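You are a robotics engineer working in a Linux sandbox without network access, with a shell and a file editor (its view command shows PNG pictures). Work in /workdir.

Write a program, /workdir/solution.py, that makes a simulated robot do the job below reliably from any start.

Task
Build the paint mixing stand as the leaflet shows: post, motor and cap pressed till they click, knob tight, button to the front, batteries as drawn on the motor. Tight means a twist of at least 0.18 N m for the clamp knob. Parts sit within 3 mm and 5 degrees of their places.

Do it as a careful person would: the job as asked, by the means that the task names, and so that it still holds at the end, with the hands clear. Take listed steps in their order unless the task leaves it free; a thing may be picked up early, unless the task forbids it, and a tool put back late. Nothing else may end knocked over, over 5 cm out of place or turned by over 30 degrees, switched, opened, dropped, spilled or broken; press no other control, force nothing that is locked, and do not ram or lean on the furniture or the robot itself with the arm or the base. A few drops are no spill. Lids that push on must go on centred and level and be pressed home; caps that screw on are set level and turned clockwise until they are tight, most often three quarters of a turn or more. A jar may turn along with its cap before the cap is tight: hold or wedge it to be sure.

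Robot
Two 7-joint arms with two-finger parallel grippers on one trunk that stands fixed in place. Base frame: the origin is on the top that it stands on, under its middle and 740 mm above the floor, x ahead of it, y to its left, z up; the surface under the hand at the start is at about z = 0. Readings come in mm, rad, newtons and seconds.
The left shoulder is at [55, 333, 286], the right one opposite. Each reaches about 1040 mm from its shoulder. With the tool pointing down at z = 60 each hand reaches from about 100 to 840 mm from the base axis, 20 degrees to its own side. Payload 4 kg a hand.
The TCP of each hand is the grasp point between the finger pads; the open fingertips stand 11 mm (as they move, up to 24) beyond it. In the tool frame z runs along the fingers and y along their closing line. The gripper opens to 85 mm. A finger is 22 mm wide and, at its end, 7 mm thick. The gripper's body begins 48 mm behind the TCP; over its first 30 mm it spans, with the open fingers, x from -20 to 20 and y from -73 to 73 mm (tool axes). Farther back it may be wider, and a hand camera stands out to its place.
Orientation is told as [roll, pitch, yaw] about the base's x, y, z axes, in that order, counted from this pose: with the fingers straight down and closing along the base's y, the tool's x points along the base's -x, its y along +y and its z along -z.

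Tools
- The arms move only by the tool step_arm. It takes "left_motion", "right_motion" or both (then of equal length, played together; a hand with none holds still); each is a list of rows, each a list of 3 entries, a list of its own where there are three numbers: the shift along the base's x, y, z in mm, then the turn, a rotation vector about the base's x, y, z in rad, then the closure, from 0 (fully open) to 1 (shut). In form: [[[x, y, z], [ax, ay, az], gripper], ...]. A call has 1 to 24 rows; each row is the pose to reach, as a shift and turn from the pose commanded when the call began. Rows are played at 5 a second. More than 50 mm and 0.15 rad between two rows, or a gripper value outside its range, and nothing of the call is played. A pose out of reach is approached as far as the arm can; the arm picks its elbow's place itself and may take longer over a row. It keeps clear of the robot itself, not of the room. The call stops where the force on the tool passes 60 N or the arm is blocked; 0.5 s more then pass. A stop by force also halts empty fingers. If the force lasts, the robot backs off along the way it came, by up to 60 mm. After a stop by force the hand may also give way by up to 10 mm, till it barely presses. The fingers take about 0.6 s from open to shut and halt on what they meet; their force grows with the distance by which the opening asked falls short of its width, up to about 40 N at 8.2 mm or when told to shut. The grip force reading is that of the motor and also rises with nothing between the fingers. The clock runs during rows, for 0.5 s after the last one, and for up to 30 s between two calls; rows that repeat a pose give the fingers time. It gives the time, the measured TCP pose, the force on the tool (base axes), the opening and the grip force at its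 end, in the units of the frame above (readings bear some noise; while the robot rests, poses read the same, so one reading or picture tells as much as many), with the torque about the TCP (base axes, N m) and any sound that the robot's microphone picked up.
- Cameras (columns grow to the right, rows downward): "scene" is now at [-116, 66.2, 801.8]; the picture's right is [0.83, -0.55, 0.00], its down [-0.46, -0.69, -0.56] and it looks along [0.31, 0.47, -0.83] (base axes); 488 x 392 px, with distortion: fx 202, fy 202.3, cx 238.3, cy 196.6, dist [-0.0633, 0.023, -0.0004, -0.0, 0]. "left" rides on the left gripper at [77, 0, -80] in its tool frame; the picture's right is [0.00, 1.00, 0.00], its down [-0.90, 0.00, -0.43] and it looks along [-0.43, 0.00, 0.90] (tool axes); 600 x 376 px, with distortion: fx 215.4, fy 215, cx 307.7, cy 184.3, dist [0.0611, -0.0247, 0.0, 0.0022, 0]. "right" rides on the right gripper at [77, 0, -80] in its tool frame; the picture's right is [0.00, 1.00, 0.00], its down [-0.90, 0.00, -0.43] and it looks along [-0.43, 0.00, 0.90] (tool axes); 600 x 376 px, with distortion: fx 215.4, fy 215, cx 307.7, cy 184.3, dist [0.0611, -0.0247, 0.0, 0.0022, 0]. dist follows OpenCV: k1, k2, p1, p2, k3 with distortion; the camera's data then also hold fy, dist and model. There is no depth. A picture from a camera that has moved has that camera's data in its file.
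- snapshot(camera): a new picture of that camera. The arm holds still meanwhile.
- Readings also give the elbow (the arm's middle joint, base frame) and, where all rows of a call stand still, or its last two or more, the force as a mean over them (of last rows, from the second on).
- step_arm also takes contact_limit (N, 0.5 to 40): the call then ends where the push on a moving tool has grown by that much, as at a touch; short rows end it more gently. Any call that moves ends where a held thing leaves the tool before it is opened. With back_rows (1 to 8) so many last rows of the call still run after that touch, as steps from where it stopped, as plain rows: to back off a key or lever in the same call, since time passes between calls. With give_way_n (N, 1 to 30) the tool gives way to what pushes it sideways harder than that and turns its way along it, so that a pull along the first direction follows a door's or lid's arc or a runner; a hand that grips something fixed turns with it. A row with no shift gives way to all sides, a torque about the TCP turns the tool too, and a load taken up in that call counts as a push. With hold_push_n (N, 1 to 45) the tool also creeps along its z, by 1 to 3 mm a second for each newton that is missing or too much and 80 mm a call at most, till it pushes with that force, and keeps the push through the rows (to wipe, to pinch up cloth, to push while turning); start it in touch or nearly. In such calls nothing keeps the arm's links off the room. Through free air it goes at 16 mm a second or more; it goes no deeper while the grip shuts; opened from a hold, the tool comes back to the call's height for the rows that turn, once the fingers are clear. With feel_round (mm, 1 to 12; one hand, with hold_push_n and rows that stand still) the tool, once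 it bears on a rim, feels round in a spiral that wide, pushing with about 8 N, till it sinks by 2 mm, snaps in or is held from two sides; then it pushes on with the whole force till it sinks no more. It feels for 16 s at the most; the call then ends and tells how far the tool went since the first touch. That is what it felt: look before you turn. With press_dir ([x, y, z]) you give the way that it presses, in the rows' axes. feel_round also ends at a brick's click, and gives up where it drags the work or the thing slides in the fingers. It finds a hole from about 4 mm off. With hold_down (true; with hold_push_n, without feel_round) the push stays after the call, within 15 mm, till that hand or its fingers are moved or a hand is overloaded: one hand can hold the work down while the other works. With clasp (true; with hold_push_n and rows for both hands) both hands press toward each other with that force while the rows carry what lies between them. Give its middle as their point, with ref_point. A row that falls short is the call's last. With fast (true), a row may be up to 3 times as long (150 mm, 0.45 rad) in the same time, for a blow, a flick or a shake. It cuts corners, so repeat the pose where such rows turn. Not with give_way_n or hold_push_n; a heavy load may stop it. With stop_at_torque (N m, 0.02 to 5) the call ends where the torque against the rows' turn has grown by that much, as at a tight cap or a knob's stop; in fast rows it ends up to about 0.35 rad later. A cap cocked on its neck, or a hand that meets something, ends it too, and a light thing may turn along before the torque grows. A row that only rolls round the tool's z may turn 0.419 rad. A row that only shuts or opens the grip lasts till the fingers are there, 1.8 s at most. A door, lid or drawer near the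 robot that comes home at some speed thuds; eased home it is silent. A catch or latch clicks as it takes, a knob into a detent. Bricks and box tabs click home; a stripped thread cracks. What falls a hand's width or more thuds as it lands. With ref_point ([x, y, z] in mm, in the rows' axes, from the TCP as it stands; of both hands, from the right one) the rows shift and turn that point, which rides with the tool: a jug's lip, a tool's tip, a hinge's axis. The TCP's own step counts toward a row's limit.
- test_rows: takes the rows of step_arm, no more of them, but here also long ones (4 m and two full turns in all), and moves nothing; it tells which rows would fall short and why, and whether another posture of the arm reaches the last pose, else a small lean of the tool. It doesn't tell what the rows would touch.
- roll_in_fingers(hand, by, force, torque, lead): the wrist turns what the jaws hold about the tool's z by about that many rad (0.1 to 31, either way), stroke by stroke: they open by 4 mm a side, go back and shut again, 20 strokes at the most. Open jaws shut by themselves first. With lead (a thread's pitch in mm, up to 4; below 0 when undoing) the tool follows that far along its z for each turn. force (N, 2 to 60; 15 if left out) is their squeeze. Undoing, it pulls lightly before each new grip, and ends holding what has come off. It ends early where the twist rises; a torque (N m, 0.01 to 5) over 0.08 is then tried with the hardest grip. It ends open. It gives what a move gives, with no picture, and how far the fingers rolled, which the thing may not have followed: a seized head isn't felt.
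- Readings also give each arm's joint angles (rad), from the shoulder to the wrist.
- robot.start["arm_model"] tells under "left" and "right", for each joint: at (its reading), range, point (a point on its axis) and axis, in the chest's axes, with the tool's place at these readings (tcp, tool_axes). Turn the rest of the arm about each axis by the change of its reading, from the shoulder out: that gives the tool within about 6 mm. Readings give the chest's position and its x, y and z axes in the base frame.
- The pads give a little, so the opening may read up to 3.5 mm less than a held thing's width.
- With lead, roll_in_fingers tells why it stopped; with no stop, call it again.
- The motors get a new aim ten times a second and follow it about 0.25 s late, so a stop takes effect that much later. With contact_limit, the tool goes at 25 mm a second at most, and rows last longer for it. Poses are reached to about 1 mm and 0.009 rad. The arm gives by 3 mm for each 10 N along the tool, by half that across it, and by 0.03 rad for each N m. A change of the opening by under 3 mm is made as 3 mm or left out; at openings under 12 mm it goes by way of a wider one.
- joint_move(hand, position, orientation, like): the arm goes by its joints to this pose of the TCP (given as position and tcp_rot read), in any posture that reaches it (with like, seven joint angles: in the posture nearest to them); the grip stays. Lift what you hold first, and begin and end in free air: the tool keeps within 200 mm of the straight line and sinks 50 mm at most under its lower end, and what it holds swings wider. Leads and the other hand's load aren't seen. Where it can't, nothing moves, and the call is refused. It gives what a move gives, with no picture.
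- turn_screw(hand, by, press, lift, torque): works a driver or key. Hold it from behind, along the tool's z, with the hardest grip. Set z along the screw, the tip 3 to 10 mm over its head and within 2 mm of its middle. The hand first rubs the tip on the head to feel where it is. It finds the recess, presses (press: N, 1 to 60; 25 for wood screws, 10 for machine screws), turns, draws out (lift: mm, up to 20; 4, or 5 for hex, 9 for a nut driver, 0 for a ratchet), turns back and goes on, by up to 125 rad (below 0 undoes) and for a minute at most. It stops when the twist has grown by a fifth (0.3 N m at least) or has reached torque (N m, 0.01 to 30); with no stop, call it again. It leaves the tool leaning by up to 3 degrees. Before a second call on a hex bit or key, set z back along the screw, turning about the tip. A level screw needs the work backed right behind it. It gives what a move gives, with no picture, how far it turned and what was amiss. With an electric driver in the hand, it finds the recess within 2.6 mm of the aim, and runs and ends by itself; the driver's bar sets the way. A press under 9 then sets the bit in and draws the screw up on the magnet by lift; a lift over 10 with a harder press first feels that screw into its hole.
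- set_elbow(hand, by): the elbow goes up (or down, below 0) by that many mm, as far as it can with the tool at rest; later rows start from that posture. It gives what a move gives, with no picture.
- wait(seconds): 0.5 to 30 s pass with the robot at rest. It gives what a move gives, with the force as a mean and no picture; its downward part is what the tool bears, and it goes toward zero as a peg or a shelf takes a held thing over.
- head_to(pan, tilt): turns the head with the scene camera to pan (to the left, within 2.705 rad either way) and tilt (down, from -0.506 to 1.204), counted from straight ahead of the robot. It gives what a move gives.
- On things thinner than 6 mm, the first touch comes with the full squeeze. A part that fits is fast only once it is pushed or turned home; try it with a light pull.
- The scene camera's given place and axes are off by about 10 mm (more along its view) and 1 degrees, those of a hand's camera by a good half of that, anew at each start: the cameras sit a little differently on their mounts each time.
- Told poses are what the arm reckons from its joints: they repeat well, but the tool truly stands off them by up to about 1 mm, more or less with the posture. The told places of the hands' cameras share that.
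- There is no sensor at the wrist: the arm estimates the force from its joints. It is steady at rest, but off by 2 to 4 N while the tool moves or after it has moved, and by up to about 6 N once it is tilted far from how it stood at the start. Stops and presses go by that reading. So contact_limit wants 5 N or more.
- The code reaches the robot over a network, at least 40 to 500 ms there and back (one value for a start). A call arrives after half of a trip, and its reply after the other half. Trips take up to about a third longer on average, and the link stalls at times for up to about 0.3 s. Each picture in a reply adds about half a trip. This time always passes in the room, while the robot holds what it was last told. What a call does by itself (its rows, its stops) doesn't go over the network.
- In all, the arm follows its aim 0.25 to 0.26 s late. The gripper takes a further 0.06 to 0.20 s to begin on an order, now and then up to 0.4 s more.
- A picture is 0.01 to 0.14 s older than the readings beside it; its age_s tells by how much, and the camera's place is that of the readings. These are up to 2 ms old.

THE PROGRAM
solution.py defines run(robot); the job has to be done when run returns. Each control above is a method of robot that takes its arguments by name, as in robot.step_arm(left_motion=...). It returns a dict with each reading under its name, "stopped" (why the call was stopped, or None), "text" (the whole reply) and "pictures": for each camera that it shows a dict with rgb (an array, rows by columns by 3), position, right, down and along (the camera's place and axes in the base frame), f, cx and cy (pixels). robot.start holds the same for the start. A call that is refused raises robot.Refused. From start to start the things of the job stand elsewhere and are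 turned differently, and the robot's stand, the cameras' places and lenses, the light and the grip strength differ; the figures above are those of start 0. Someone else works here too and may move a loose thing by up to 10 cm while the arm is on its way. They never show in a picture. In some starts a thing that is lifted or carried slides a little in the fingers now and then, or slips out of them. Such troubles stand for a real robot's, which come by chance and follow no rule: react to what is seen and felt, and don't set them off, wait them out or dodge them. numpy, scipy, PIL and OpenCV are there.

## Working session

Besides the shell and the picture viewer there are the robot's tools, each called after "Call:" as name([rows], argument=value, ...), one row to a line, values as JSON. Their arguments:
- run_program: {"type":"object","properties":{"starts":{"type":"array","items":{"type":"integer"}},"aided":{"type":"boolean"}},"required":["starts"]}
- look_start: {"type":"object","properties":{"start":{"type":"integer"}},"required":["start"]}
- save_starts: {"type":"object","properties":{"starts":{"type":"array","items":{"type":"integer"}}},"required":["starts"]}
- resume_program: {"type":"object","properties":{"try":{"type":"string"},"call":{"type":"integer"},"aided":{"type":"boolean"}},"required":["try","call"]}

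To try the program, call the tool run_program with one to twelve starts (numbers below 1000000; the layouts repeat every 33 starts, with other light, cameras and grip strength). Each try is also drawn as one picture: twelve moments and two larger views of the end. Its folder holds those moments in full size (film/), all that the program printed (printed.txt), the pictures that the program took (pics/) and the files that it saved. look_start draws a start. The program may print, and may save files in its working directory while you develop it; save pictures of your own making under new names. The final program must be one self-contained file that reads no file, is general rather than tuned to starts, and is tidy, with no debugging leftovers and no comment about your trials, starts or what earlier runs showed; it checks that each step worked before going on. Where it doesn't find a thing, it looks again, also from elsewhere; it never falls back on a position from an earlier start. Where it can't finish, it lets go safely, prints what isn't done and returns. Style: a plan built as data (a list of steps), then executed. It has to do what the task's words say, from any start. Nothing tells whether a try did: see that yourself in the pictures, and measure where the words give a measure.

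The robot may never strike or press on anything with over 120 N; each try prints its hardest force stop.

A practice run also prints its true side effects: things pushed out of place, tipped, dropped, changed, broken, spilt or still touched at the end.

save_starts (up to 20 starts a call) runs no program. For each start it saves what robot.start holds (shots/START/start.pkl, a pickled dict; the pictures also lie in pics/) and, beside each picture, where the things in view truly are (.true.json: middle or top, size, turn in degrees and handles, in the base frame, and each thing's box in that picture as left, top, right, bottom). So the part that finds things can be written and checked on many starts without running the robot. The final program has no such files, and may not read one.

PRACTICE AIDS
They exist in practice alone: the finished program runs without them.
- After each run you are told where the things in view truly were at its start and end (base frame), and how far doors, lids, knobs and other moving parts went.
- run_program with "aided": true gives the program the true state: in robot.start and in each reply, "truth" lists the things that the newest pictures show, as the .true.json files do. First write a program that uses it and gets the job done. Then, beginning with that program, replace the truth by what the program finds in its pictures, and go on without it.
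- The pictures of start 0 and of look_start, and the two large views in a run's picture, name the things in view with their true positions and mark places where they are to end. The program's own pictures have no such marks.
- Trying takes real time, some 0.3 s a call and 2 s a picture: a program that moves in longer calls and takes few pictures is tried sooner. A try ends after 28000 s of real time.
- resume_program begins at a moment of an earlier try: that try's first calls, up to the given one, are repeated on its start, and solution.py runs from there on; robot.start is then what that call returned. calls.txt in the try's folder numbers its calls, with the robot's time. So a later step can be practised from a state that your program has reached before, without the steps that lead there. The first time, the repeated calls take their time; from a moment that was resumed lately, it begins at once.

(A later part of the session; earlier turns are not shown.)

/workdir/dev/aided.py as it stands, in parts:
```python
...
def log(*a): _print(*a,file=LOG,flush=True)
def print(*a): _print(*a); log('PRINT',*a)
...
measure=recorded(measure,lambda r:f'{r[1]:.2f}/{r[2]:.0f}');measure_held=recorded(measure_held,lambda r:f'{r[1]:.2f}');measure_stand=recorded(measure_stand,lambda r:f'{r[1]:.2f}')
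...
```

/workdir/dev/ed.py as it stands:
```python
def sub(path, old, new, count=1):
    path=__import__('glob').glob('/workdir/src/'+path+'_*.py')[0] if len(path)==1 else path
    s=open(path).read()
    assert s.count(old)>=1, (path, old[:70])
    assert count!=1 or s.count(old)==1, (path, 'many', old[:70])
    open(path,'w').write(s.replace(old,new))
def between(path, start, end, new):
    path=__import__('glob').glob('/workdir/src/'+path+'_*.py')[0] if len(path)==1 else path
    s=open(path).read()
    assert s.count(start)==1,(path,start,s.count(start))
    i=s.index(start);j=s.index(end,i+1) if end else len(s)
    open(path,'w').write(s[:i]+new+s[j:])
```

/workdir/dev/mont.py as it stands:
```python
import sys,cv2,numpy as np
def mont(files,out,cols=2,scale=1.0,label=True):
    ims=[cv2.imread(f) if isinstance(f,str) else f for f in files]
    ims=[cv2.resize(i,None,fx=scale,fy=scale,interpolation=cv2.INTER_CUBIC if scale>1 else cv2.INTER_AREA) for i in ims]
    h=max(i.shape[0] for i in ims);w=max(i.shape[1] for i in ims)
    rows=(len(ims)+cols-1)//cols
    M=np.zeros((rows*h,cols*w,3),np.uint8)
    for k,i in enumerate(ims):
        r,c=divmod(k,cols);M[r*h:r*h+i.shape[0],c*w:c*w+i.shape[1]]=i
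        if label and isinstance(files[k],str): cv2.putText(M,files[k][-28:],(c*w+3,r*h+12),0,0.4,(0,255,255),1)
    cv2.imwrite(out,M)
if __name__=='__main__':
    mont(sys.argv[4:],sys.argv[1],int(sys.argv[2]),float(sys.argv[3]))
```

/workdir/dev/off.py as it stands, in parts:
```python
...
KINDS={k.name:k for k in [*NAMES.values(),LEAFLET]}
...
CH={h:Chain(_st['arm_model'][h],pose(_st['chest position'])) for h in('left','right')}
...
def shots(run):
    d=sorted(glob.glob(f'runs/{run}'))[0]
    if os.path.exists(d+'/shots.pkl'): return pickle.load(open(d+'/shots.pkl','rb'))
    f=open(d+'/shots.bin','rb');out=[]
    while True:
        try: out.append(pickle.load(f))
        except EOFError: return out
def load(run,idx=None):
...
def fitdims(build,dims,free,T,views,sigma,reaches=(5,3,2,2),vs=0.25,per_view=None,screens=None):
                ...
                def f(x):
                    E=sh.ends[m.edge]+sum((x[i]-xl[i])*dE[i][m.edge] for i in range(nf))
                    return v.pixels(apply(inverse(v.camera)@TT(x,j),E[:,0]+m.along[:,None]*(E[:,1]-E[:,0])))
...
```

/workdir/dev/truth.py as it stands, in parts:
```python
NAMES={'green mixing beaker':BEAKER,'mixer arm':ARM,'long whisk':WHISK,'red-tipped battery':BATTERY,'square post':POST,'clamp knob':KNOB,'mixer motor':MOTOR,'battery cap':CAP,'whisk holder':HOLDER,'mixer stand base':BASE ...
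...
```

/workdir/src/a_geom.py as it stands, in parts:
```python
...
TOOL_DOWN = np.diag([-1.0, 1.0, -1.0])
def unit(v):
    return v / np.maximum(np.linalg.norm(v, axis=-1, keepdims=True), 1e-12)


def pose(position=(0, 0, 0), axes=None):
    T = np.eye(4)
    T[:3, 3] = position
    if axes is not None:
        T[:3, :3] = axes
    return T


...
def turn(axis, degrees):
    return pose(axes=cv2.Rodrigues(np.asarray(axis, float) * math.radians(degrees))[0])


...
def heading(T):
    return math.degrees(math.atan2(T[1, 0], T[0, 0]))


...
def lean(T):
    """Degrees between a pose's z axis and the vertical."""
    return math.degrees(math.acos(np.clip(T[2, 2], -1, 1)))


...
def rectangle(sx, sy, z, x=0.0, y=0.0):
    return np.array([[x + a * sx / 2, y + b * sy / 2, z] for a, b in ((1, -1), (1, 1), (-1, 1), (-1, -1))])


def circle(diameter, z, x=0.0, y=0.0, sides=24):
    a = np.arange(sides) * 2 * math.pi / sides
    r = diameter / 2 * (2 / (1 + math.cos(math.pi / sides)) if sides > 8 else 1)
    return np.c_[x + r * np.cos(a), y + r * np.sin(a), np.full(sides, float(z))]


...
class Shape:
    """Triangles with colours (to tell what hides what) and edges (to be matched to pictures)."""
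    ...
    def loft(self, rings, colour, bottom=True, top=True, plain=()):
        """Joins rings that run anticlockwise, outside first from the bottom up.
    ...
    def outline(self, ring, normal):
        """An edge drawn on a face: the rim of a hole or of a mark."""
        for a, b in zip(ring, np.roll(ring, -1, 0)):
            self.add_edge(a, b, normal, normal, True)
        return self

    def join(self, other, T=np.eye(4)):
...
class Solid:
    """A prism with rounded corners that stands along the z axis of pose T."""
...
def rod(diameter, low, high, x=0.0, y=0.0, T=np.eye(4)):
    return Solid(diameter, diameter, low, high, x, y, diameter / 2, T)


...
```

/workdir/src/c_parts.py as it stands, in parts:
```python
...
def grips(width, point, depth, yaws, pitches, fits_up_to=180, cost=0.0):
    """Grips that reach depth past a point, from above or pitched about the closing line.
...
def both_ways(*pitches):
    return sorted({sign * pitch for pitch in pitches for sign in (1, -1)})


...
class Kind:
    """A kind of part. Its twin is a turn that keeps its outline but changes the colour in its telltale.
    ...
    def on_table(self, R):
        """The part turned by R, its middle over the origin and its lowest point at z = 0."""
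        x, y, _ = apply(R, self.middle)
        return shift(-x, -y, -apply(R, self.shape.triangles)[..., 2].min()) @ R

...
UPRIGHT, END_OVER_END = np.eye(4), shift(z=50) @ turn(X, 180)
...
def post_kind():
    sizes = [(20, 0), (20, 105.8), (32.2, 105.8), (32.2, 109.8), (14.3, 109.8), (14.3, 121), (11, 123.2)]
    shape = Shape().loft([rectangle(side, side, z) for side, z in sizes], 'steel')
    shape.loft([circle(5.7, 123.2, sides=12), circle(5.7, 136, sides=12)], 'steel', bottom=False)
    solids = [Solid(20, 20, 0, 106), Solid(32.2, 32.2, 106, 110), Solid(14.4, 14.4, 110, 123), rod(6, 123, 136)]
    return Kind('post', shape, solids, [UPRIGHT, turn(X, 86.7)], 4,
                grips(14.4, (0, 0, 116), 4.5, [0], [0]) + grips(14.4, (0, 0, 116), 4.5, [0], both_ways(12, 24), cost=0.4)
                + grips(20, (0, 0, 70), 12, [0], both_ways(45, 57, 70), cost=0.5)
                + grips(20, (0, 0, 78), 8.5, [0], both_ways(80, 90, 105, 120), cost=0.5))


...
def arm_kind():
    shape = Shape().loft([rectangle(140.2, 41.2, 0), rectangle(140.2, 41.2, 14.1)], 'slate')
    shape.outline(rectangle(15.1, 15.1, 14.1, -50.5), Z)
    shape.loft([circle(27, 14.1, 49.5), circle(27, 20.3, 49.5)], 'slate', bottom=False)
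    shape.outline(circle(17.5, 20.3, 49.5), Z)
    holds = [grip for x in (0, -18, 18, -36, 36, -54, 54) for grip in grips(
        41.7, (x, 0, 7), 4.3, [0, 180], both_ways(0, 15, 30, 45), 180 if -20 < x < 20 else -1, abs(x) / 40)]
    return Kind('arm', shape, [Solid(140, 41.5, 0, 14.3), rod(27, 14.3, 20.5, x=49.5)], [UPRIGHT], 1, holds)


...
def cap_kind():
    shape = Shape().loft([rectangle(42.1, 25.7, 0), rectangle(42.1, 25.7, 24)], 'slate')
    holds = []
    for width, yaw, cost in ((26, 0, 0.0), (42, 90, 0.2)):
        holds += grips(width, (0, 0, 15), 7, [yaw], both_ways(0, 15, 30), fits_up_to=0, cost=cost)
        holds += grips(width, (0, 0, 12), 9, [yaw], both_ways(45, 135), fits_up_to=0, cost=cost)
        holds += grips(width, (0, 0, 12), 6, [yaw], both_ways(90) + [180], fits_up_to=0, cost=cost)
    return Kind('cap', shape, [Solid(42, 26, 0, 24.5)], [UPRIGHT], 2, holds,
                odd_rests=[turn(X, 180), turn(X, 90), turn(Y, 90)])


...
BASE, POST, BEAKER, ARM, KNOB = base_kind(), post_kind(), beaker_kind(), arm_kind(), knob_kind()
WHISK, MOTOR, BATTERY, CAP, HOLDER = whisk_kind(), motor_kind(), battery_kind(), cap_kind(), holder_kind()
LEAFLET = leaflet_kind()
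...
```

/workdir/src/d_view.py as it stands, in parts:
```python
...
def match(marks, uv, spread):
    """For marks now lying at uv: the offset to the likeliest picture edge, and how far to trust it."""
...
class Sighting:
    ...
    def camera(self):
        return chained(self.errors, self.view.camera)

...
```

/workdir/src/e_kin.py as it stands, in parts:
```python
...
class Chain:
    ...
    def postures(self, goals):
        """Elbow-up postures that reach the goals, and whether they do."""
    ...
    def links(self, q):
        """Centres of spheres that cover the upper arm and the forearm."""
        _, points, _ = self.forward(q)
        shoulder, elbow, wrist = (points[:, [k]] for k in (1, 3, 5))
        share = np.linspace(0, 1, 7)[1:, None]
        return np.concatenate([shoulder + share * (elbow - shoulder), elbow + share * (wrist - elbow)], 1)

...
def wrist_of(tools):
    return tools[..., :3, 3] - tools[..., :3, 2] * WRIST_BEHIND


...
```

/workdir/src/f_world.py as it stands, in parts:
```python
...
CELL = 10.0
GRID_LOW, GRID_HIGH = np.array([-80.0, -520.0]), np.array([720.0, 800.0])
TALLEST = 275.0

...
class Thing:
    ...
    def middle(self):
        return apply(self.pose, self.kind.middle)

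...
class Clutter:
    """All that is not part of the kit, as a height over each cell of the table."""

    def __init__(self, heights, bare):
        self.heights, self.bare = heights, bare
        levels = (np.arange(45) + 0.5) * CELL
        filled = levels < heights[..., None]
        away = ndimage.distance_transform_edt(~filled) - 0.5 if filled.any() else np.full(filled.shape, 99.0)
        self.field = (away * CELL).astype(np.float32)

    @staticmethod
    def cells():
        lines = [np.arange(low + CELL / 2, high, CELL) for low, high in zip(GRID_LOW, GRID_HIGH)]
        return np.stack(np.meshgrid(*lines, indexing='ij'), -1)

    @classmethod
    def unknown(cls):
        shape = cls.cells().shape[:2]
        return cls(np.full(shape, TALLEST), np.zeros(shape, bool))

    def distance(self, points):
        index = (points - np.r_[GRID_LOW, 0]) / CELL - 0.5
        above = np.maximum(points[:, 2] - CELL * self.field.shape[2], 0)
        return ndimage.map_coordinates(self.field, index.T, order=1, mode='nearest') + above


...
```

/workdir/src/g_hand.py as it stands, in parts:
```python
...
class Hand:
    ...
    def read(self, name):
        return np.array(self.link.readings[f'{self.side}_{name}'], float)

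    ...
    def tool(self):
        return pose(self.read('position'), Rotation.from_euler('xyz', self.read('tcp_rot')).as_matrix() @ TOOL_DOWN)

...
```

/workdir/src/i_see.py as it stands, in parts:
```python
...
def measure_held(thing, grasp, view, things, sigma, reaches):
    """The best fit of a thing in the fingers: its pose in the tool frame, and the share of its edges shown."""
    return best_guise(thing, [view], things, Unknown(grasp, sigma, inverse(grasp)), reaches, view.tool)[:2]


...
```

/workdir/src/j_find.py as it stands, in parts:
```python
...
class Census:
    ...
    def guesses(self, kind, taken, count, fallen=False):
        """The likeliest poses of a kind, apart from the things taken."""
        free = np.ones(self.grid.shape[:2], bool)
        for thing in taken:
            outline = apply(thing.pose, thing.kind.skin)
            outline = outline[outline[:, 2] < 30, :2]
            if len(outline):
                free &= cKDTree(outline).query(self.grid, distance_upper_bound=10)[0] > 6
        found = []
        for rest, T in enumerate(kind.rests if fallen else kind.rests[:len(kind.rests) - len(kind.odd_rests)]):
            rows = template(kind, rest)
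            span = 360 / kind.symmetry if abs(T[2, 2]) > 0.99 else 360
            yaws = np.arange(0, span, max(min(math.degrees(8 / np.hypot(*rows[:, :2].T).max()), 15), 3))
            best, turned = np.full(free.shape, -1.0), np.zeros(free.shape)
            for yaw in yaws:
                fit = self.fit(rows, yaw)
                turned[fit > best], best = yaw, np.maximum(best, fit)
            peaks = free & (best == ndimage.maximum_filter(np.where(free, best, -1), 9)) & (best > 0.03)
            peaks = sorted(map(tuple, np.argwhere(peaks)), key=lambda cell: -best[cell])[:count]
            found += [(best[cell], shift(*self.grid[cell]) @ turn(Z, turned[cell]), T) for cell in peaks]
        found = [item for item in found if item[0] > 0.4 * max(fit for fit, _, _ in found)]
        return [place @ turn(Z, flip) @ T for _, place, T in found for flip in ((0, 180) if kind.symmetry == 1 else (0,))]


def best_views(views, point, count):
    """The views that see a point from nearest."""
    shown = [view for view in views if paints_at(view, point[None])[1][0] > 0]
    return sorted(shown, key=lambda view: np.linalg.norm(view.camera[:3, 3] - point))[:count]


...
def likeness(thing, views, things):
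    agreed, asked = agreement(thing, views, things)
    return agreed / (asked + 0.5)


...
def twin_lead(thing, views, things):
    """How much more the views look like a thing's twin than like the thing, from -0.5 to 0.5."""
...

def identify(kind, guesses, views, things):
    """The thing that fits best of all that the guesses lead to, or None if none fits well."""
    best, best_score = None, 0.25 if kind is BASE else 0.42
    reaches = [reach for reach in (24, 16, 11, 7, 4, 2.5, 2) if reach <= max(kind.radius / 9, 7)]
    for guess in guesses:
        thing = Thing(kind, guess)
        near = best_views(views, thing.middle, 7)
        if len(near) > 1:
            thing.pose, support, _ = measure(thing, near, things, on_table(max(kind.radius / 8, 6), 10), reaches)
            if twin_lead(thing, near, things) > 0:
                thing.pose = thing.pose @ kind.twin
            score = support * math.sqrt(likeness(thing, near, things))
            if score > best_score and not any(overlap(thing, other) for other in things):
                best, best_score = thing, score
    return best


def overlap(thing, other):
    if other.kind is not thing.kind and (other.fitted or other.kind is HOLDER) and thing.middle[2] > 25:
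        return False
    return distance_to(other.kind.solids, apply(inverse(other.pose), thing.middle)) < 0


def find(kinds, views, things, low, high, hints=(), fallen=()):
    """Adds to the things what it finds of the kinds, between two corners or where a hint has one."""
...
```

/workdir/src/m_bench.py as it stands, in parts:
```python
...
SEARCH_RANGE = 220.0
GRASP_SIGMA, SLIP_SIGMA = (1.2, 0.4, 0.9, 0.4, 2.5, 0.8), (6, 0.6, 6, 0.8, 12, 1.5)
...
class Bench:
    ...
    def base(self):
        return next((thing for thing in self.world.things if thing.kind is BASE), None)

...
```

View /workdir/dev/m.png

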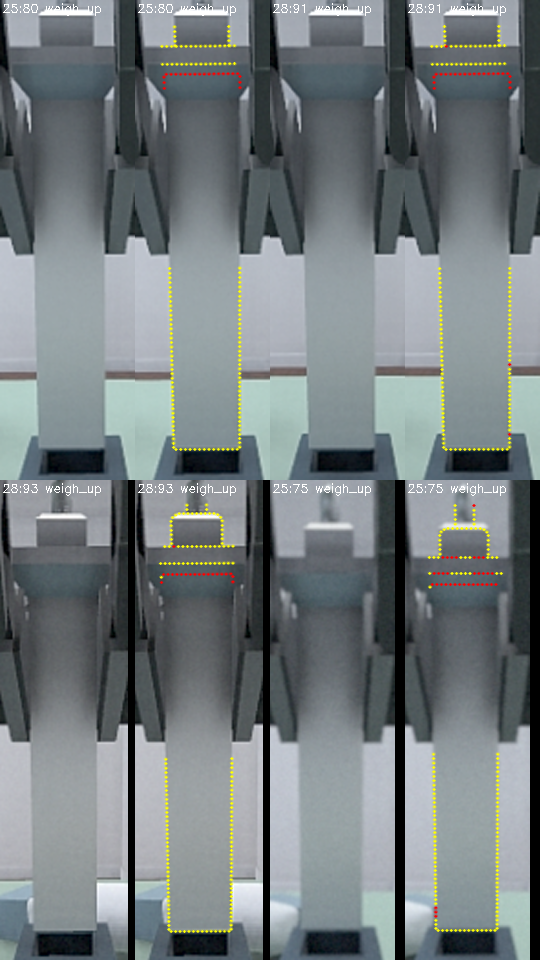

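```bash
cd /workdir && cat > dev/r4.py <<'E'
exec(open('dev/off.py').read())
def build(w=20,z0=0,zt=100,zc=105.8,wc=32.2,zu=109.8,wn=14.3,zn=121):
    sizes=[(w,z0),(w,zt),(wc,zc),(wc,zu),(wn,zu),(wn,zn),(11,123.2)]
    sh=Shape().loft([rectangle(s,s,z) for s,z in sizes],'steel')
    return sh.loft([circle(5.7,123.2,sides=12),circle(5.7,136,sides=12)],'steel',bottom=False)
D=dict(w=20,z0=0,zt=100,zc=105.8,wc=32.2,zu=109.8,wn=14.3,zn=121)
for run in ['018_start12','018_start19','018_start4','020_start12','020_start15','020_start4','018_start22','020_start2','020_start3']:
    S=shots(run);idx=[k for k,s in enumerate(S) if s['load'] and s['load'][0]=='post'][-4:]
    V=load(run,idx);G=V[0].d['load'][2]
    print(run,end=' ')
    import io,contextlib
    b=io.StringIO()
    with contextlib.redirect_stdout(b): fitdims(build,D,['w','z0','zt','zc','wc','zu','wn'],G,V,(0.3,0.3,0.05,0.1,0.1,0.2),per_view=[v.tool for v in V],vs=0.02)
    print(b.getvalue().split('\n')[0])
E
python dev/r4.py
```

```text
018_start12 w=20.10(0.04) z0=0.33(0.13) zt=99.54(0.06) zc=105.46(1.12) wc=32.06(4.72) zu=109.59(1.22) wn=14.23(0.10) support 0.86
018_start19 w=19.95(0.06) z0=1.27(0.16) zt=100.02(0.13) zc=105.85(1.00) wc=32.24(4.78) zu=109.94(1.09) wn=14.22(0.12) support 0.82
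018_start4 w=19.91(0.06) z0=1.21(0.16) zt=100.12(0.13) zc=106.07(1.01) wc=32.31(4.78) zu=110.05(1.09) wn=14.23(0.13) support 0.81
020_start12 w=20.03(0.05) z0=0.52(0.12) zt=99.62(0.08) zc=105.60(1.12) wc=32.08(4.72) zu=109.57(1.22) wn=14.23(0.10) support 0.82
020_start15 w=19.96(0.05) z0=1.16(0.11) zt=99.71(0.08) zc=105.43(1.11) wc=32.07(4.73) zu=109.58(1.19) wn=14.14(0.10) support 0.88
020_start4 w=19.88(0.06) z0=1.94(0.16) zt=100.52(0.13) zc=106.44(1.01) wc=32.47(4.78) zu=110.42(1.10) wn=14.42(0.14) support 0.82
018_start22 w=20.08(0.09) z0=1.86(0.74) zt=100.00(5.00) zc=105.58(0.14) wc=32.07(0.10) zu=109.55(0.12) wn=13.55(0.25) support 0.74
020_start2 w=19.82(0.10) z0=3.56(0.81) zt=100.05(5.00) zc=109.88(0.16) wc=31.70(0.14) zu=109.89(0.15) wn=14.19(0.25) support 0.80
020_start3 w=19.93(0.09) z0=1.27(0.76) zt=100.00(5.00) zc=105.67(0.15) wc=31.73(0.11) zu=109.76(0.13) wn=14.10(0.23) support 0.82
```

```bash
cd /workdir && cat > dev/r5.py <<'E'
exec(open('dev/off.py').read())
def mk(z0,w=20,ch=17):
    sizes=[(ch,0),(w,z0),(w,99.9),(32.1,105.7),(32.1,109.8),(14.25,109.8),(14.25,121),(11,123.2)]
    sh=Shape().loft([rectangle(s,s,z) for s,z in sizes],'steel',plain=(0,))
    return sh.loft([circle(5.7,123.2,sides=12),circle(5.7,136,sides=12)],'steel',bottom=False)
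old=POST.guises
for run,need in [('018_start12',1.4),('018_start19',2.1),('018_start4',1.4),('020_start12',2.1),('020_start15',2.5),('020_start4',2.8),('018_start9',-.1),('020_start9',.4),('018_start22',.1),('020_start2',.1),('020_start3',0)]:
    S=shots(run);idx=[k for k,s in enumerate(S) if s['load'] and s['load'][0]=='post'][-1:]
    v=load(run,idx)[0];G=v.d['load'][2];out=[]
    for g in [old,[mk(0.01,20,20)],[mk(1.2)],[mk(1.2,19.9)]]:
        POST.guises=g
        T,s=measure_held(Thing(POST,v.tool@G),G,v,[],GRASP_SIGMA,(5,3,2,2));T=v.tool@T
        away=unit((v.camera[:3,2])*[1,1,0]) if abs(v.tool[2,2])<0.9 else -v.tool[:3,0]
        out.append((T[:3,3]@away,s))
    print(run.ljust(12),'need',-need,*['%.1f(%.2f)'%(o[0]-out[0][0],o[1]) for o in out])
E
python dev/r5.py
```

```text
018_start12  need -1.4 0.0(0.79) -1.5(0.85) -1.3(0.84) -1.5(0.83)
018_start19  need -2.1 0.0(0.74) -2.1(0.79) -1.8(0.80) -2.1(0.80)
018_start4   need -1.4 0.0(0.79) -1.0(0.80) -1.4(0.82) -1.8(0.82)
020_start12  need -2.1 0.0(0.76) -1.3(0.80) -1.4(0.82) -1.5(0.82)
020_start15  need -2.5 0.0(0.82) -1.6(0.87) -1.6(0.88) -1.7(0.88)
020_start4   need -2.8 0.0(0.75) -1.4(0.80) -1.3(0.79) -1.8(0.79)
018_start9   need 0.1 0.0(0.72) -4.2(0.71) -1.5(0.75) -4.5(0.74)
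020_start9   need -0.4 0.0(0.74) -1.0(0.75) -1.6(0.76) -1.8(0.76)
018_start22  need -0.1 0.0(0.74) -0.9(0.73) -0.4(0.74) -0.5(0.74)
020_start2   need -0.1 0.0(0.75) -0.9(0.75) -0.3(0.75) -0.4(0.75)
020_start3   need 0 0.0(0.78) -0.7(0.79) -0.4(0.80) -0.5(0.79)
```

```bash
cd /workdir && grep -l "blocked" runs/0*/log.txt; grep -B7 -A3 "was blocked" runs/019_start28/log.txt | cut -c1-330 | head -24
```

```text
runs/019_start28/log.txt
  [58] HELD arm [438.2 269.   40.2] y91.2 l0.6 0.80 0.80 0.73 0.80 slid [-0.   0.4  0.2] [-0.1  0.8 -0.2] TRUE [438.0, 268.0, 40.0] 91.0 0 30.0
#195 t474 step_ l 5  [400.6 228.7 211.9] [  0.   -0.2 -88.8] F [ 0.  -0.3 -1.8] w 50.1 0.1
#196 t476 step_ l 2  [400.8 228.9 211.6] [ -0.1  -0.2 -88.8] F [ 0.1 -0.4 -1.7] w 22.1 0.1
PRINT INJECTED arm [400.8 228.9 211.6]
#197 t478 step_ l 2  [400.8 228.9 211.6] [ -0.1  -0.2 -88.8] F [ 0.  -0.3 -1.7] w 50.1 0.1
#198 t480 joint l   [400.7 228.4 211.5] [ -0.2  -0.2 -88.8] F [ 0.1 -0.3 -0.4] w 50.1 0.2
#199 t482 step_ l 6  [403.6 224.7 293. ] [  0.1   0.  -59.8] F [-0.2 -1.1 -1.4] w 84.8 0.1
#201 t486 step_ l 18  [517.7 228.2 267.6] [  -1.8  -26.9 -175.6] F [ 0.3 -0.9 -2.1] w 84.8 0.1 the left forearm leant on something, up to 40 N hardest press of base, trunk or arm so far: 39 N stops so far: 1 stopped in row 18 (left hand): the arm was blocked (forearm on something outside); the commanded pose is now the measured 
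PRINT arm Setback('a move was stopped: stopped in row 18 (left hand): the arm was blocked (forearm on something outside); the commanded pose is now the measured one')
#202 t491 step_ l 17  [150.9 689.4 389.7] [ -0.2  -0.2 -83.2] F [2.  0.  0.9] w 84.8 0.0 hardest press of base, trunk or arm so far: 39 N stops so far: 1
#203 t496 step_ r 20  [ 453.5 -172.2  296.3] [   0.3   -0.2 -164.9] F [0.4 1.8 0. ] w 27.7 0.0 hardest press of base, trunk or arm so far: 39 N stops so far: 1
#204 t501 step_ r 20  [ 62.4 119.5 199.5] [  0.1   0.1 -27.5] F [2.  2.  0.3] w 27.7 0.1 hardest press of base, trunk or arm so far: 39 N stops so far: 1
```

```bash
cd /workdir && cat > dev/r6.py <<'E'
exec(open('dev/off.py').read())
T=pose((517.7,228.2,267.6),Rotation.from_euler('xyz',np.radians([-1.8,-26.9,-175.6])).as_matrix()@TOOL_DOWN)
q,ok=CH['left'].postures(T[None]);print(q,ok,'wrist',wrist_of(T));print(CH['left'].links(q)[0][5:])
v=load('019_start28',[59])[0];print([(t.kind.name,t.pose[:3,3],heading(t.pose)) for t in v.things if t.kind is LEAFLET])
# farthest x of wrist over all logged poses
import re
W=[]
for f in glob.glob('runs/0[12]*/log.txt'):
    for l in open(f):
        if l.startswith('#') and ' step_ ' in l:
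            b=re.findall(r'\[([^\]]*)\]',l)
            p,r=[np.array(x.split(),float) for x in b[:2]]
            W.append(np.r_[wrist_of(pose(p,Rotation.from_euler('xyz',np.radians(r)).as_matrix()@TOOL_DOWN)),p,int(f[5:8]),int(f.split('start')[1].split('/')[0])])
W=np.array(W);print(W[np.argsort(-W[:,0])[:14]].round())
E
python dev/r6.py
```

```text
[[ 0.17  0.78  0.    0.93 -0.08  1.9  -0.24]] [ True] wrist [657.99 229.24 543.48]
[[351.77 286.87 585.96]
 [402.8  277.31 578.88]
 [453.83 267.75 571.8 ]
 [504.86 258.19 564.73]
 [555.89 248.62 557.65]
 [606.92 239.06 550.58]
 [657.94 229.5  543.5 ]]
[('leaflet', array([568.  , 120.46,   0.  ]), -90.01764335662885)]
[[ 658.  229.  543.  518.  228.  268.   19.   28.]
 [ 615.  367.  537.  471.  368.  263.   19.   22.]
 [ 615. -229.  583.  576. -164.  283.   18.    9.]
 [ 614. -228.  584.  576. -164.  283.   18.    9.]
 [ 614. -230.  584.  577. -166.  283.   18.    9.]
 [ 614. -230.  584.  577. -165.  284.   18.    9.]
 [ 614. -230.  583.  575. -165.  283.   18.    9.]
 [ 612. -229.  584.  577. -164.  284.   18.    9.]
 [ 591. -162.  626.  517. -164.  326.   18.    9.]
 [ 591.  279.  536.  446.  279.  263.   19.   22.]
 [ 589.  647.  237.  448.  400.  114.   20.    2.]
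 [ 586. -244.  577.  461. -172.  304.   20.    9.]
 [ 585. -171.  592.  563. -142.  285.   18.    9.]
 [ 584.  333.  404.  456.  261.  131.   19.   13.]]
```

View /workdir/runs/020_start12/film/00_0s.png

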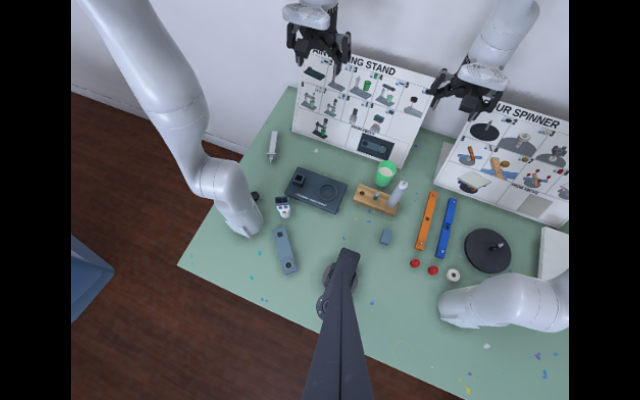

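```bash
cd /workdir && cat > dev/r7.py <<'E'
exec(open('dev/off.py').read())
ims=[]
for f in sorted(glob.glob('runs/0[12]*/ck_post.pkl'))[-12:]:
    st=pickle.load(open(f,'rb'));h,b=st['clutter'];base=[T for k,T,_ in st['things'] if k=='base'][0]
    rows=np.flatnonzero(ndimage.binary_opening(b,iterations=1).any(1))
    print(f[5:17],'base',base[:2,3].round(),'far edge',GRID_LOW[0]+CELL*(rows[-1]+1),'leaflet',[T[:2,3].round() for k,T,_ in st['things'] if k=='leaflet'])
    im=np.dstack([h*255/275,b*120,0*h]).astype(np.uint8)[::-1,::-1];ims.append(cv2.resize(im,None,fx=2,fy=2,interpolation=0))
mont(ims,'dev/m.png',4)
E
python dev/r7.py
```

```text
018_start12/ base [245. 174.] far edge 650.0 leaflet [array([532., 144.])]
018_start19/ base [295. 125.] far edge 690.0 leaflet [array([566.,  59.])]
018_start22/ base [295. 125.] far edge 690.0 leaflet [array([548.,  90.])]
018_start28/ base [295. 125.] far edge 700.0 leaflet [array([568., 120.])]
018_start4/c base [295. 226.] far edge 690.0 leaflet [array([575., 193.])]
018_start9/c base [295. 124.] far edge 690.0 leaflet [array([568., 119.])]
020_start12/ base [245. 174.] far edge 650.0 leaflet [array([531., 143.])]
020_start15/ base [295. 225.] far edge 700.0 leaflet [array([541., 145.])]
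020_start2/c base [295. 125.] far edge 700.0 leaflet [array([544.,  57.])]
020_start3/c base [295. 125.] far edge 700.0 leaflet [array([531.,  89.])]
020_start4/c base [295. 226.] far edge 690.0 leaflet [array([575., 193.])]
020_start9/c base [295. 125.] far edge 690.0 leaflet [array([568., 119.])]
```

View /workdir/dev/m.png

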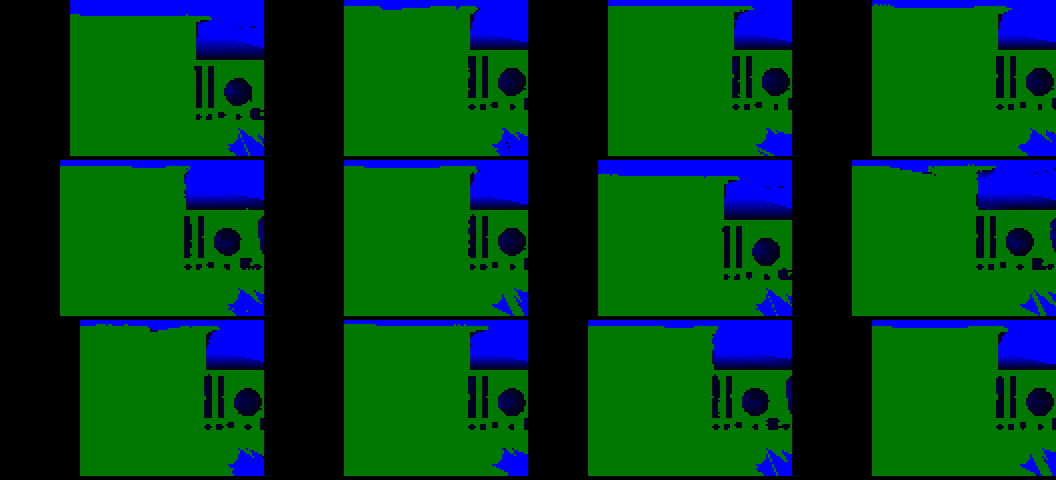

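```bash
cd /workdir && cat > dev/r8.py <<'E'
import re,glob,sys,numpy as np,collections
np.set_printoptions(suppress=True,precision=1,linewidth=200)
nums=lambda s:np.array([float(x) for x in re.findall(r'-?\d+\.?\d*',s)])
D=collections.defaultdict(list)
for d in sorted(sum([glob.glob(f'runs/{r}_start*') for r in sys.argv[1].split(',')],[])):
    for l in open(d+'/log.txt'):
        if 'HELD' in l and 'TRUE' in l:
            k=l.split()[2];s=nums(l.split('slid')[1].split('TRUE')[0]);t=nums(l.split('TRUE')[1]);m=nums(l.split(k)[1].split('slid')[0])
            D[k].append(np.r_[s,m[4]-t[4],m[2]-t[2],m[5]])
for k,v in D.items():
    v=np.array(v);print(k.ljust(8),len(v),'median',np.median(v,0)[:8],'q90abs',np.quantile(np.abs(v),.9,0)[:8],'sup q5 %.2f'%np.quantile(v[:,8],.05))
E
python dev/r8.py 020; grep -h -o "heard[^;]*" runs/020*/log.txt | sed 's/[0-9.]\+/N/g' | cut -c1-80 | sort | uniq -c
```

```text
motor    36 median [-0.2  0.2  0.6  0.   0.2  0.   0.2 -0.5] q90abs [1.1 0.5 2.4 0.4 0.9 0.3 0.8 1.7] sup q5 0.59
post     33 median [-0.3  0.5  0.3 -0.1 -0.4 -0.2 -0.4  0.2] q90abs [0.9 0.6 1.1 0.2 1.7 0.3 1.5 1.1] sup q5 0.72
beaker   24 median [-0.1  0.4  1.1  0.  -0.5  0.1  0.2 -0.5] q90abs [0.6 0.5 1.7 0.3 0.6 0.2 0.8 1.4] sup q5 0.78
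arm      29 median [ 0.   0.4  0.5 -0.1  0.   0.1  0.3  0.1] q90abs [0.8 0.6 1.9 0.3 0.6 0.2 0.6 1.1] sup q5 0.71
knob     33 median [-0.1  0.2  0.5 -0.1  0.  -0.1  0.4 -0.2] q90abs [0.8 0.4 0.7 0.2 2.  0.4 2.1 1. ] sup q5 0.59
whisk    20 median [-0.1  0.1 -0.3 -0.1  0.4  0.1  0.2  0.7] q90abs [0.6 0.3 1.1 0.4 0.8 0.2 0.8 1.3] sup q5 0.63
battery  54 median [ 0.   0.1  0.1 -0.1  0.5  0.   0.2  0.4] q90abs [1.  0.3 2.7 0.4 1.6 0.2 1.7 2.6] sup q5 0.71
cap      22 median [-0.1  0.2  0.3  0.   0.6  0.1  1.   0.1] q90abs [1.  0.3 2.  0.1 2.5 0.3 2.5 1. ] sup q5 0.78
     15 heard: snap
      1 heard: snap stopped in row N (left hand): it sank and bears again, or is held fr
```

```bash
cd /workdir && cp -r src /tmp/src_bak3 && cat dev/ed.py && cat > /tmp/e1.py <<'E'
exec(open('dev/ed.py').read())
sub('c','''    sizes = [(20, 0), (20, 105.8), (32.2, 105.8), (32.2, 109.8), (14.3, 109.8), (14.3, 121), (11, 123.2)]
    shape = Shape().loft([rectangle(side, side, z) for side, z in sizes], 'steel')''',
'''    sizes = [(17, 0), (19.95, 1.2), (19.95, 99.9), (32.1, 105.7), (32.1, 109.8), (14.25, 109.8), (14.25, 121), (11, 123.2)]
    shape = Shape().loft([rectangle(side, side, z) for side, z in sizes], 'steel', plain=(0,))''')
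sub('c','Solid(32.2, 32.2, 106, 110)','Solid(32.2, 32.2, 103, 110)')
sub('c','''    shape.outline(rectangle(15.1, 15.1, 14.1, -50.5), Z)
''','''    shape.outline(rectangle(15.1, 15.1, 14.1, -50.5), Z).outline(rectangle(15.1, 15.1, 0, -50.5), -Z)
''')
sub('c','''    shape.outline(circle(17.5, 20.3, 49.5), Z)
''','''    shape.outline(circle(17.5, 20.3, 49.5), Z).outline(circle(17.5, 0, 49.5), -Z)
''')
sub('c','''    return Kind('arm', shape, [Solid(140, 41.5, 0, 14.3), rod(27, 14.3, 20.5, x=49.5)], [UPRIGHT], 1, holds)''',
'''    holds += [grip for x in (0, -30, 30) for grip in grips(41.7, (x, 0, 7), -2, [0, 180], both_ways(135), fits_up_to=0)]
    return Kind('arm', shape, [Solid(140, 41.5, 0, 14.3), rod(27, 14.3, 20.5, x=49.5)], [UPRIGHT], 1, holds,
                odd_rests=[turn(Y, -3.3) @ turn(X, 180), turn(Y, 90), turn(Y, -90)])''')
sub('c','''    shape = Shape().loft([rectangle(42.1, 25.7, 0), rectangle(42.1, 25.7, 24)], 'slate')''',
'''    sizes = ((36.8, 20.6, 21), (36.8, 20.6, 0), (42.1, 25.7, 0), (42.1, 25.7, 24))
    shape = Shape().loft([rectangle(*size) for size in sizes], 'slate')''')
sub('f','''    """All that is not part of the kit, as a height over each cell of the table."""

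    def __init__(self, heights, bare):
        self.heights, self.bare = heights, bare
''','''    """All that is not part of the kit: a height over each cell of the table, and the wall at its far edge."""

    def __init__(self, heights, bare):
        self.heights, self.bare = heights, bare
        rows = np.flatnonzero(ndimage.binary_opening(bare).any(1))
        self.wall = max(GRID_LOW[0] + CELL * (rows.max(initial=0) + 1), NEAREST_WALL)
''')
sub('f','''        return ndimage.map_coordinates(self.field, index.T, order=1, mode='nearest') + above''',
'''        away = ndimage.map_coordinates(self.field, index.T, order=1, mode='nearest') + above
        return np.minimum(away, self.wall - points[:, 0])''')
sub('f','TALLEST = 275.0','TALLEST, NEAREST_WALL = 275.0, 645.0')
sub('j','''        return [place @ turn(Z, flip) @ T for _, place, T in found for flip in ((0, 180) if kind.symmetry == 1 else (0,))]''',
'''        return [place @ turn(Z, flip) @ T for _, place, T in found
                for flip in ((0, 180) if kind.symmetry == 1 or abs(T[2, 2]) < 0.99 else (0,))]''')
between('j','def identify(','def overlap(','''def identify(kind, guesses, views, things):
    """The thing that fits best of all that the guesses lead to, or None if none fits well.

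    Of the poses that fit about as well at one place, it has the one that accounts for the most edges."""
    reaches = [reach for reach in (24, 16, 11, 7, 4, 2.5, 2) if reach <= max(kind.radius / 9, 7)]
    scores, edges = {}, {}
    for guess in guesses:
        thing = Thing(kind, guess)
        near = best_views(views, thing.middle, 7)
        if len(near) > 1:
            thing.pose, support, count = measure(thing, near, things, on_table(max(kind.radius / 8, 6), 10), reaches)
            if twin_lead(thing, near, things) > 0:
                thing.pose = thing.pose @ kind.twin
            score = support * math.sqrt(likeness(thing, near, things))
            if score > (0.25 if kind is BASE else 0.42) and not any(overlap(thing, other) for other in things):
                scores[thing], edges[thing] = score, (support - 0.4) * count / len(near)
    leader = max(scores, key=scores.get, default=None)
    return max((thing for thing, score in scores.items()
                if score > 0.8 * scores[leader] and np.linalg.norm(thing.middle - leader.middle) < 10),
               key=edges.get, default=None)


''')
E
python /tmp/e1.py; grep -h "FOUND" runs/019*/log.txt | cut -c13-200
```

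```text
def sub(path, old, new, count=1):
    path=__import__('glob').glob('/workdir/src/'+path+'_*.py')[0] if len(path)==1 else path
    s=open(path).read()
    assert s.count(old)>=1, (path, old[:70])
    assert count!=1 or s.count(old)==1, (path, 'many', old[:70])
    open(path,'w').write(s.replace(old,new))
def between(path, start, end, new):
    path=__import__('glob').glob('/workdir/src/'+path+'_*.py')[0] if len(path)==1 else path
    s=open(path).read()
    assert s.count(start)==1,(path,start,s.count(start))
    i=s.index(start);j=s.index(end,i+1) if end else len(s)
    open(path,'w').write(s[:i]+new+s[j:])
[23..] cap [230.9 -58.2  11.7] y57.5 l180.0 TRUE ((231.0, -59.0, 12.0), 58.0, 0)
[32..] knob [302.5 350.5   9.5] y-12.9 l0.0 TRUE ((303.0, 350.0, 10.0), -89.0, 0)
[41..] cap [142.2 -42.6  12.8] y-165.2 l90.0 TRUE ((143.0, -44.0, 13.0), 15.0, 90)
[50..] knob [197.2 259.2  15.2] y-143.4 l90.0 TRUE ((198.0, 258.0, 15.0), 35.0, 90)
[59..] arm [136.  213.5  10.2] y92.2 l0.0 TRUE ((137.0, 214.0, 10.0), 92.0, 0)
[68..] battery [380.1 -66.7  31. ] y-98.8 l180.0 TRUE ((148.0, 154.0, -733.0), -84.0, 90) ((381.0, -67.0, 31.0), -103.0, 180)
[75..] motor [326.  242.5  20.3] y-151.3 l87.5 TRUE ((325.0, 247.0, 22.0), 114.0, 86)
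[84..] whisk [ 144.5 -127.7    9.9] y-87.3 l88.0 TRUE ((146.0, -128.0, 10.0), 95.0, 88)
[93..] cap [282.2 -73.5  12.8] y156.2 l90.0 TRUE ((282.0, -75.0, 13.0), 156.0, 90)
[102..] knob [258.  253.5   8.4] y0.2 l180.0 TRUE ((259.0, 254.0, 10.0), 169.0, 180)
[23..] cap [209.7 -67.6  12.2] y114.5 l0.0 TRUE ((209.0, -66.0, 12.0), 113.0, 180)
[32..] knob [208.3 295.8   9.5] y-3.6 l0.0 TRUE ((208.0, 296.0, 10.0), -64.0, 0)
[41..] knob [208.2 296.2   9.5] y-14.2 l0.0 TRUE ((208.0, 296.0, 10.0), -65.0, 0)
[50..] arm [ 73.4 149.9  10.2] y-83.1 l0.0 TRUE ((74.0, 150.0, 8.0), -82.0, 177)
[59..] battery [313.2 -94.2  31. ] y-67.8 l180.0 TRUE ((342.0, 64.0, 25.0), 129.0, 90) ((313.0, -94.0, 31.0), -69.0, 180)
[68..] motor [444.5 252.6  19.9] y103.4 l99.2 TRUE ((443.0, 253.0, 19.0), 103.0, 99)
[77..] whisk [ 139.5 -195.9    9.9] y-87.3 l88.0 TRUE ((140.0, -196.0, 10.0), -86.0, 88)
[86..] cap [237.8 -78.2  11.7] y146.1 l180.0 TRUE ((238.0, -77.0, 12.0), 144.0, 180)
[95..] TRUE ((-171.0, 759.0, -725.0), -159.0, 90)
[25..] knob [340.2 369.4   9.5] y11.9 l0.0 TRUE ((341.0, 370.0, 10.0), -83.0, 0)
[35..] knob [327.3 316.    9.5] y-7.2 l0.0 TRUE ((328.0, 316.0, 10.0), -94.0, 0)
[44..] arm [124.1 191.8  10.2] y-105.7 l0.0 TRUE ((124.0, 191.0, 10.0), -106.0, 0)
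[53..] battery [337.6 -85.4  31. ] y-102.6 l180.0 battery [273.6 321.6   6.8] y-132.9 l90.0 TRUE ((338.0, -86.0, 31.0), -102.0, 180) ((275.0, 322.0, 7.0), -134.0, 90)
[62..] motor [178.7 277.   20.3] y103.5 l87.5 TRUE ((180.0, 278.0, 20.0), 103.0, 87)
[71..] whisk [ 166.1 -136.2    9.9] y-91.1 l88.0 TRUE ((167.0, -136.0, 10.0), -88.0, 88)
[80..] cap [ 79.6 -91.8  12.8] y133.3 l90.0 TRUE ((80.0, -93.0, 13.0), 133.0, 90)
[89..] knob [251.4 332.1   9.5] y-2.0 l0.0 TRUE ((251.0, 332.0, 10.0), -122.0, 0)
[23..] cap [166.8 -63.9  11.8] y85.8 l180.0 TRUE ((166.0, -64.0, 12.0), -95.0, 0)
[32..] knob [186.4 248.5   9.5] y-4.6 l0.0 TRUE ((187.0, 248.0, 10.0), -77.0, 0)
[41..] cap [191.1 -30.2  11.8] y86.1 l180.0 TRUE ((191.0, -31.0, 12.0), -94.0, 0)
[50..] knob [160.8 111.    8.4] y-2.3 l180.0 TRUE ((161.0, 111.0, 10.0), 58.0, 180)
[63..] battery [393.8 -55.7  31. ] y-63.1 l180.0 battery [45.2 79.9  6.8] y-21.4 l90.0 TRUE ((45.0, 81.0, 7.0), 159.0, 90) ((394.0, -56.0, 31.0), -64.0, 180)
[70..] motor [347.2 303.6  20.3] y90.8 l87.5 TRUE ((349.0, 303.0, 20.0), 91.0, 87)
[79..] whisk [176.8 -98.8   9.9] y-91.2 l88.0 TRUE ((177.0, -99.0, 10.0), -88.0, 88)
[88..] cap [203.6  12.3  21. ] y-179.0 l90.0 TRUE ((204.0, 12.0, 21.0), -90.0, 90)
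[97..] knob [143.7 109.3   8.4] y2.8 l180.0 TRUE ((144.0, 109.0, 10.0), 26.0, 180)
```

```bash
cd /workdir && cat > dev/r9.py <<'E'
exec(open('dev/off.py').read())
import re
only=sys.argv[1].split(',')
for run in ['019_start1','019_start13','019_start22','019_start28']:
    for l in open(f'runs/{run}/log.txt'):
        m=re.match(r'PRINT FOUND \[(\d+)\.\.\] (\w+)',l)
        if not m or m[2] not in only: continue
        n=int(m[1]);kind=KINDS[m[2]];V=load(run,range(n,n+6));out=[]
        things=[t for t in V[0].things if t.kind is not kind or kind is BATTERY]
        tr=[t for v in V for t in v.truth if NAMES.get(t['name']) is kind and abs(t['centre'][2]-31)>1]
        if not tr: continue
        tr=tr[-1];c=np.array(tr['centre'][:2]);hints=[]
        for views in (V[:4],V[4:],V):
            T=list(things);t0=time.process_time();find([kind],views,T,c-SEARCH_RANGE,c+SEARCH_RANGE,hints,{kind})
            if len(T)>len(things):
                t=T[-1];hints=[t];out.append(f'{t.middle.round()} y{heading(t.pose):.0f} l{lean(t.pose):.0f}')
            else: out.append('none')
        print(run[9:],n,m[2],' | '.join(out),'TRUE',tr['centre'],tr['yaw'],tr['tilt'],'d',[int(np.linalg.norm(v.camera[:3,3]-tr['centre'])) for v in V[4:]],'%.0fs'%(time.process_time()-t0),flush=True)
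E
python dev/r9.py cap,arm & python dev/r9.py whisk,motor,knob,battery > /tmp/o2.txt; wait; cat /tmp/o2.txt
```

```text
1 23 cap [231. -58.  12.] y57 l0 | [231. -58.  12.] y57 l0 | [231. -58.  12.] y57 l0 TRUE [231.0, -59.0, 12.0] 58.0 0 d [184, 185] 1s
1 41 cap [142. -43.  13.] y-165 l90 | [143. -43.  13.] y15 l90 | [142. -43.  13.] y15 l90 TRUE [143.0, -44.0, 13.0] 15.0 90 d [185, 185] 1s
1 59 arm [136. 214.  10.] y92 l0 | [136. 214.  10.] y92 l0 | [136. 214.  10.] y92 l0 TRUE [137.0, 214.0, 10.0] 92.0 0 d [196, 196] 2s
1 93 cap [282. -73.  13.] y156 l90 | [282. -74.  13.] y156 l90 | [282. -74.  13.] y156 l90 TRUE [282.0, -75.0, 13.0] 156.0 90 d [185, 185] 1s
13 23 cap [209. -67.  12.] y113 l180 | [208. -67.  12.] y113 l0 | [208. -67.  12.] y113 l0 TRUE [209.0, -66.0, 12.0] 113.0 180 d [191, 192] 1s
13 50 arm [ 74. 150.   8.] y-82 l177 | [ 74. 150.   8.] y-82 l177 | [ 74. 150.   8.] y-82 l177 TRUE [74.0, 150.0, 8.0] -82.0 177 d [186, 187] 2s
13 86 cap [238. -80.  13.] y144 l90 | [238. -77.  12.] y145 l0 | [238. -78.  12.] y144 l180 TRUE [238.0, -77.0, 12.0] 144.0 180 d [192, 192] 1s
22 44 arm [124. 192.  10.] y-106 l0 | [123. 192.  10.] y-106 l0 | [124. 192.  10.] y-106 l0 TRUE [124.0, 191.0, 10.0] -106.0 0 d [189, 189] 2s
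22 80 cap [ 80. -92.  13.] y133 l90 | [ 79. -92.  13.] y133 l90 | [ 79. -92.  13.] y133 l90 TRUE [80.0, -93.0, 13.0] 133.0 90 d [178, 178] 1s
28 23 cap [167. -64.  12.] y86 l0 | [167. -64.  12.] y85 l0 | [167. -64.  12.] y85 l0 TRUE [166.0, -64.0, 12.0] -95.0 0 d [195, 195] 1s
28 41 cap [191. -30.  12.] y86 l0 | [191. -31.  12.] y86 l0 | [191. -30.  12.] y86 l0 TRUE [191.0, -31.0, 12.0] -94.0 0 d [195, 195] 1s
28 88 cap [204.  12.  21.] y-89 l90 | [204.  12.  21.] y90 l90 | [204.  12.  21.] y90 l90 TRUE [204.0, 12.0, 21.0] -90.0 90 d [184, 185] 1s
1 32 knob [303. 350.  10.] y7 l0 | [303. 351.  10.] y-4 l0 | [303. 351.  10.] y-15 l0 TRUE [303.0, 350.0, 10.0] -89.0 0 d [184, 185] 2s
1 50 knob [197. 259.  15.] y-143 l90 | [198. 259.  15.] y-144 l90 | [198. 259.  15.] y-144 l90 TRUE [198.0, 258.0, 15.0] 35.0 90 d [185, 184] 2s
1 68 battery none | none | none TRUE [148.0, 154.0, -733.0] -84.0 90 d [974, 942] 0s
1 75 motor [325. 246.  17.] y-66 l93 | none | [325. 247.  17.] y111 l93 TRUE [325.0, 247.0, 22.0] 114.0 86 d [196, 197] 4s
1 84 whisk [ 144. -128.   10.] y-87 l88 | [ 146. -128.   10.] y-88 l88 | [ 146. -128.   10.] y-88 l88 TRUE [146.0, -128.0, 10.0] 95.0 88 d [196, 197] 1s
1 102 knob [259. 253.  10.] y-6 l0 | [258. 253.   8.] y12 l180 | [258. 253.   8.] y12 l180 TRUE [259.0, 254.0, 10.0] 169.0 180 d [196, 197] 2s
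13 32 knob [208. 296.  10.] y-4 l0 | [209. 296.  10.] y-14 l0 | [208. 296.  10.] y-15 l0 TRUE [208.0, 296.0, 10.0] -64.0 0 d [186, 186] 2s
13 41 knob [208. 296.  10.] y-14 l0 | [208. 296.  10.] y-28 l0 | [208. 296.  10.] y-29 l0 TRUE [208.0, 296.0, 10.0] -65.0 0 d [187, 186] 2s
13 59 battery none | none | none TRUE [342.0, 64.0, 25.0] 129.0 90 d [192, 192] 1s
13 68 motor [445. 253.  20.] y103 l99 | [444. 252.  20.] y103 l99 | [444. 252.  20.] y104 l99 TRUE [443.0, 253.0, 19.0] 103.0 99 d [192, 191] 3s
13 77 whisk [ 139. -196.   10.] y-87 l88 | [ 140. -197.   10.] y-88 l88 | [ 140. -196.   10.] y-88 l88 TRUE [140.0, -196.0, 10.0] -86.0 88 d [186, 187] 1s
22 25 knob [340. 369.  10.] y12 l0 | [340. 370.  10.] y24 l0 | [340. 370.  10.] y14 l0 TRUE [341.0, 370.0, 10.0] -83.0 0 d [177, 178] 2s
22 35 knob [327. 316.  10.] y-7 l0 | [328. 316.  10.] y13 l0 | [327. 316.  10.] y25 l0 TRUE [328.0, 316.0, 10.0] -94.0 0 d [177, 178] 2s
22 53 battery [274. 322.   7.] y-133 l90 | [274. 322.   7.] y-133 l90 | [274. 322.   7.] y-133 l90 TRUE [275.0, 322.0, 7.0] -134.0 90 d [178, 178] 1s
22 62 motor [179. 277.  20.] y104 l88 | [179. 277.  20.] y103 l88 | [179. 277.  20.] y103 l88 TRUE [180.0, 278.0, 20.0] 103.0 87 d [189, 190] 4s
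22 71 whisk [ 166. -136.   10.] y-91 l88 | [ 167. -137.   10.] y-91 l88 | [ 167. -137.   10.] y-91 l88 TRUE [167.0, -136.0, 10.0] -88.0 88 d [189, 189] 1s
22 89 knob [251. 332.  10.] y-2 l0 | [251. 332.  10.] y-2 l0 | [251. 332.  10.] y-14 l0 TRUE [251.0, 332.0, 10.0] -122.0 0 d [189, 190] 2s
28 32 knob [186. 248.  10.] y-5 l0 | [186. 248.  10.] y-6 l0 | [186. 248.  10.] y6 l0 TRUE [187.0, 248.0, 10.0] -77.0 0 d [184, 185] 2s
28 50 knob [161. 111.   8.] y9 l180 | [161. 110.   8.] y-4 l180 | [161. 111.   8.] y-4 l180 TRUE [161.0, 111.0, 10.0] 58.0 180 d [185, 185] 2s
28 63 battery none | none | none TRUE [45.0, 81.0, 7.0] 159.0 90 d [373, 354] 0s
28 70 motor [347. 304.  20.] y91 l88 | [347. 304.  20.] y91 l88 | [347. 304.  20.] y91 l88 TRUE [349.0, 303.0, 20.0] 91.0 87 d [184, 186] 4s
28 79 whisk [177. -99.  10.] y-91 l88 | [177. -99.  10.] y-91 l88 | [177. -99.  10.] y-91 l88 TRUE [177.0, -99.0, 10.0] -88.0 88 d [185, 185] 1s
28 97 knob [144. 109.  10.] y1 l0 | [144. 109.   8.] y13 l180 | [144. 109.   8.] y-9 l180 TRUE [144.0, 109.0, 10.0] 26.0 180 d [184, 184] 2s
```

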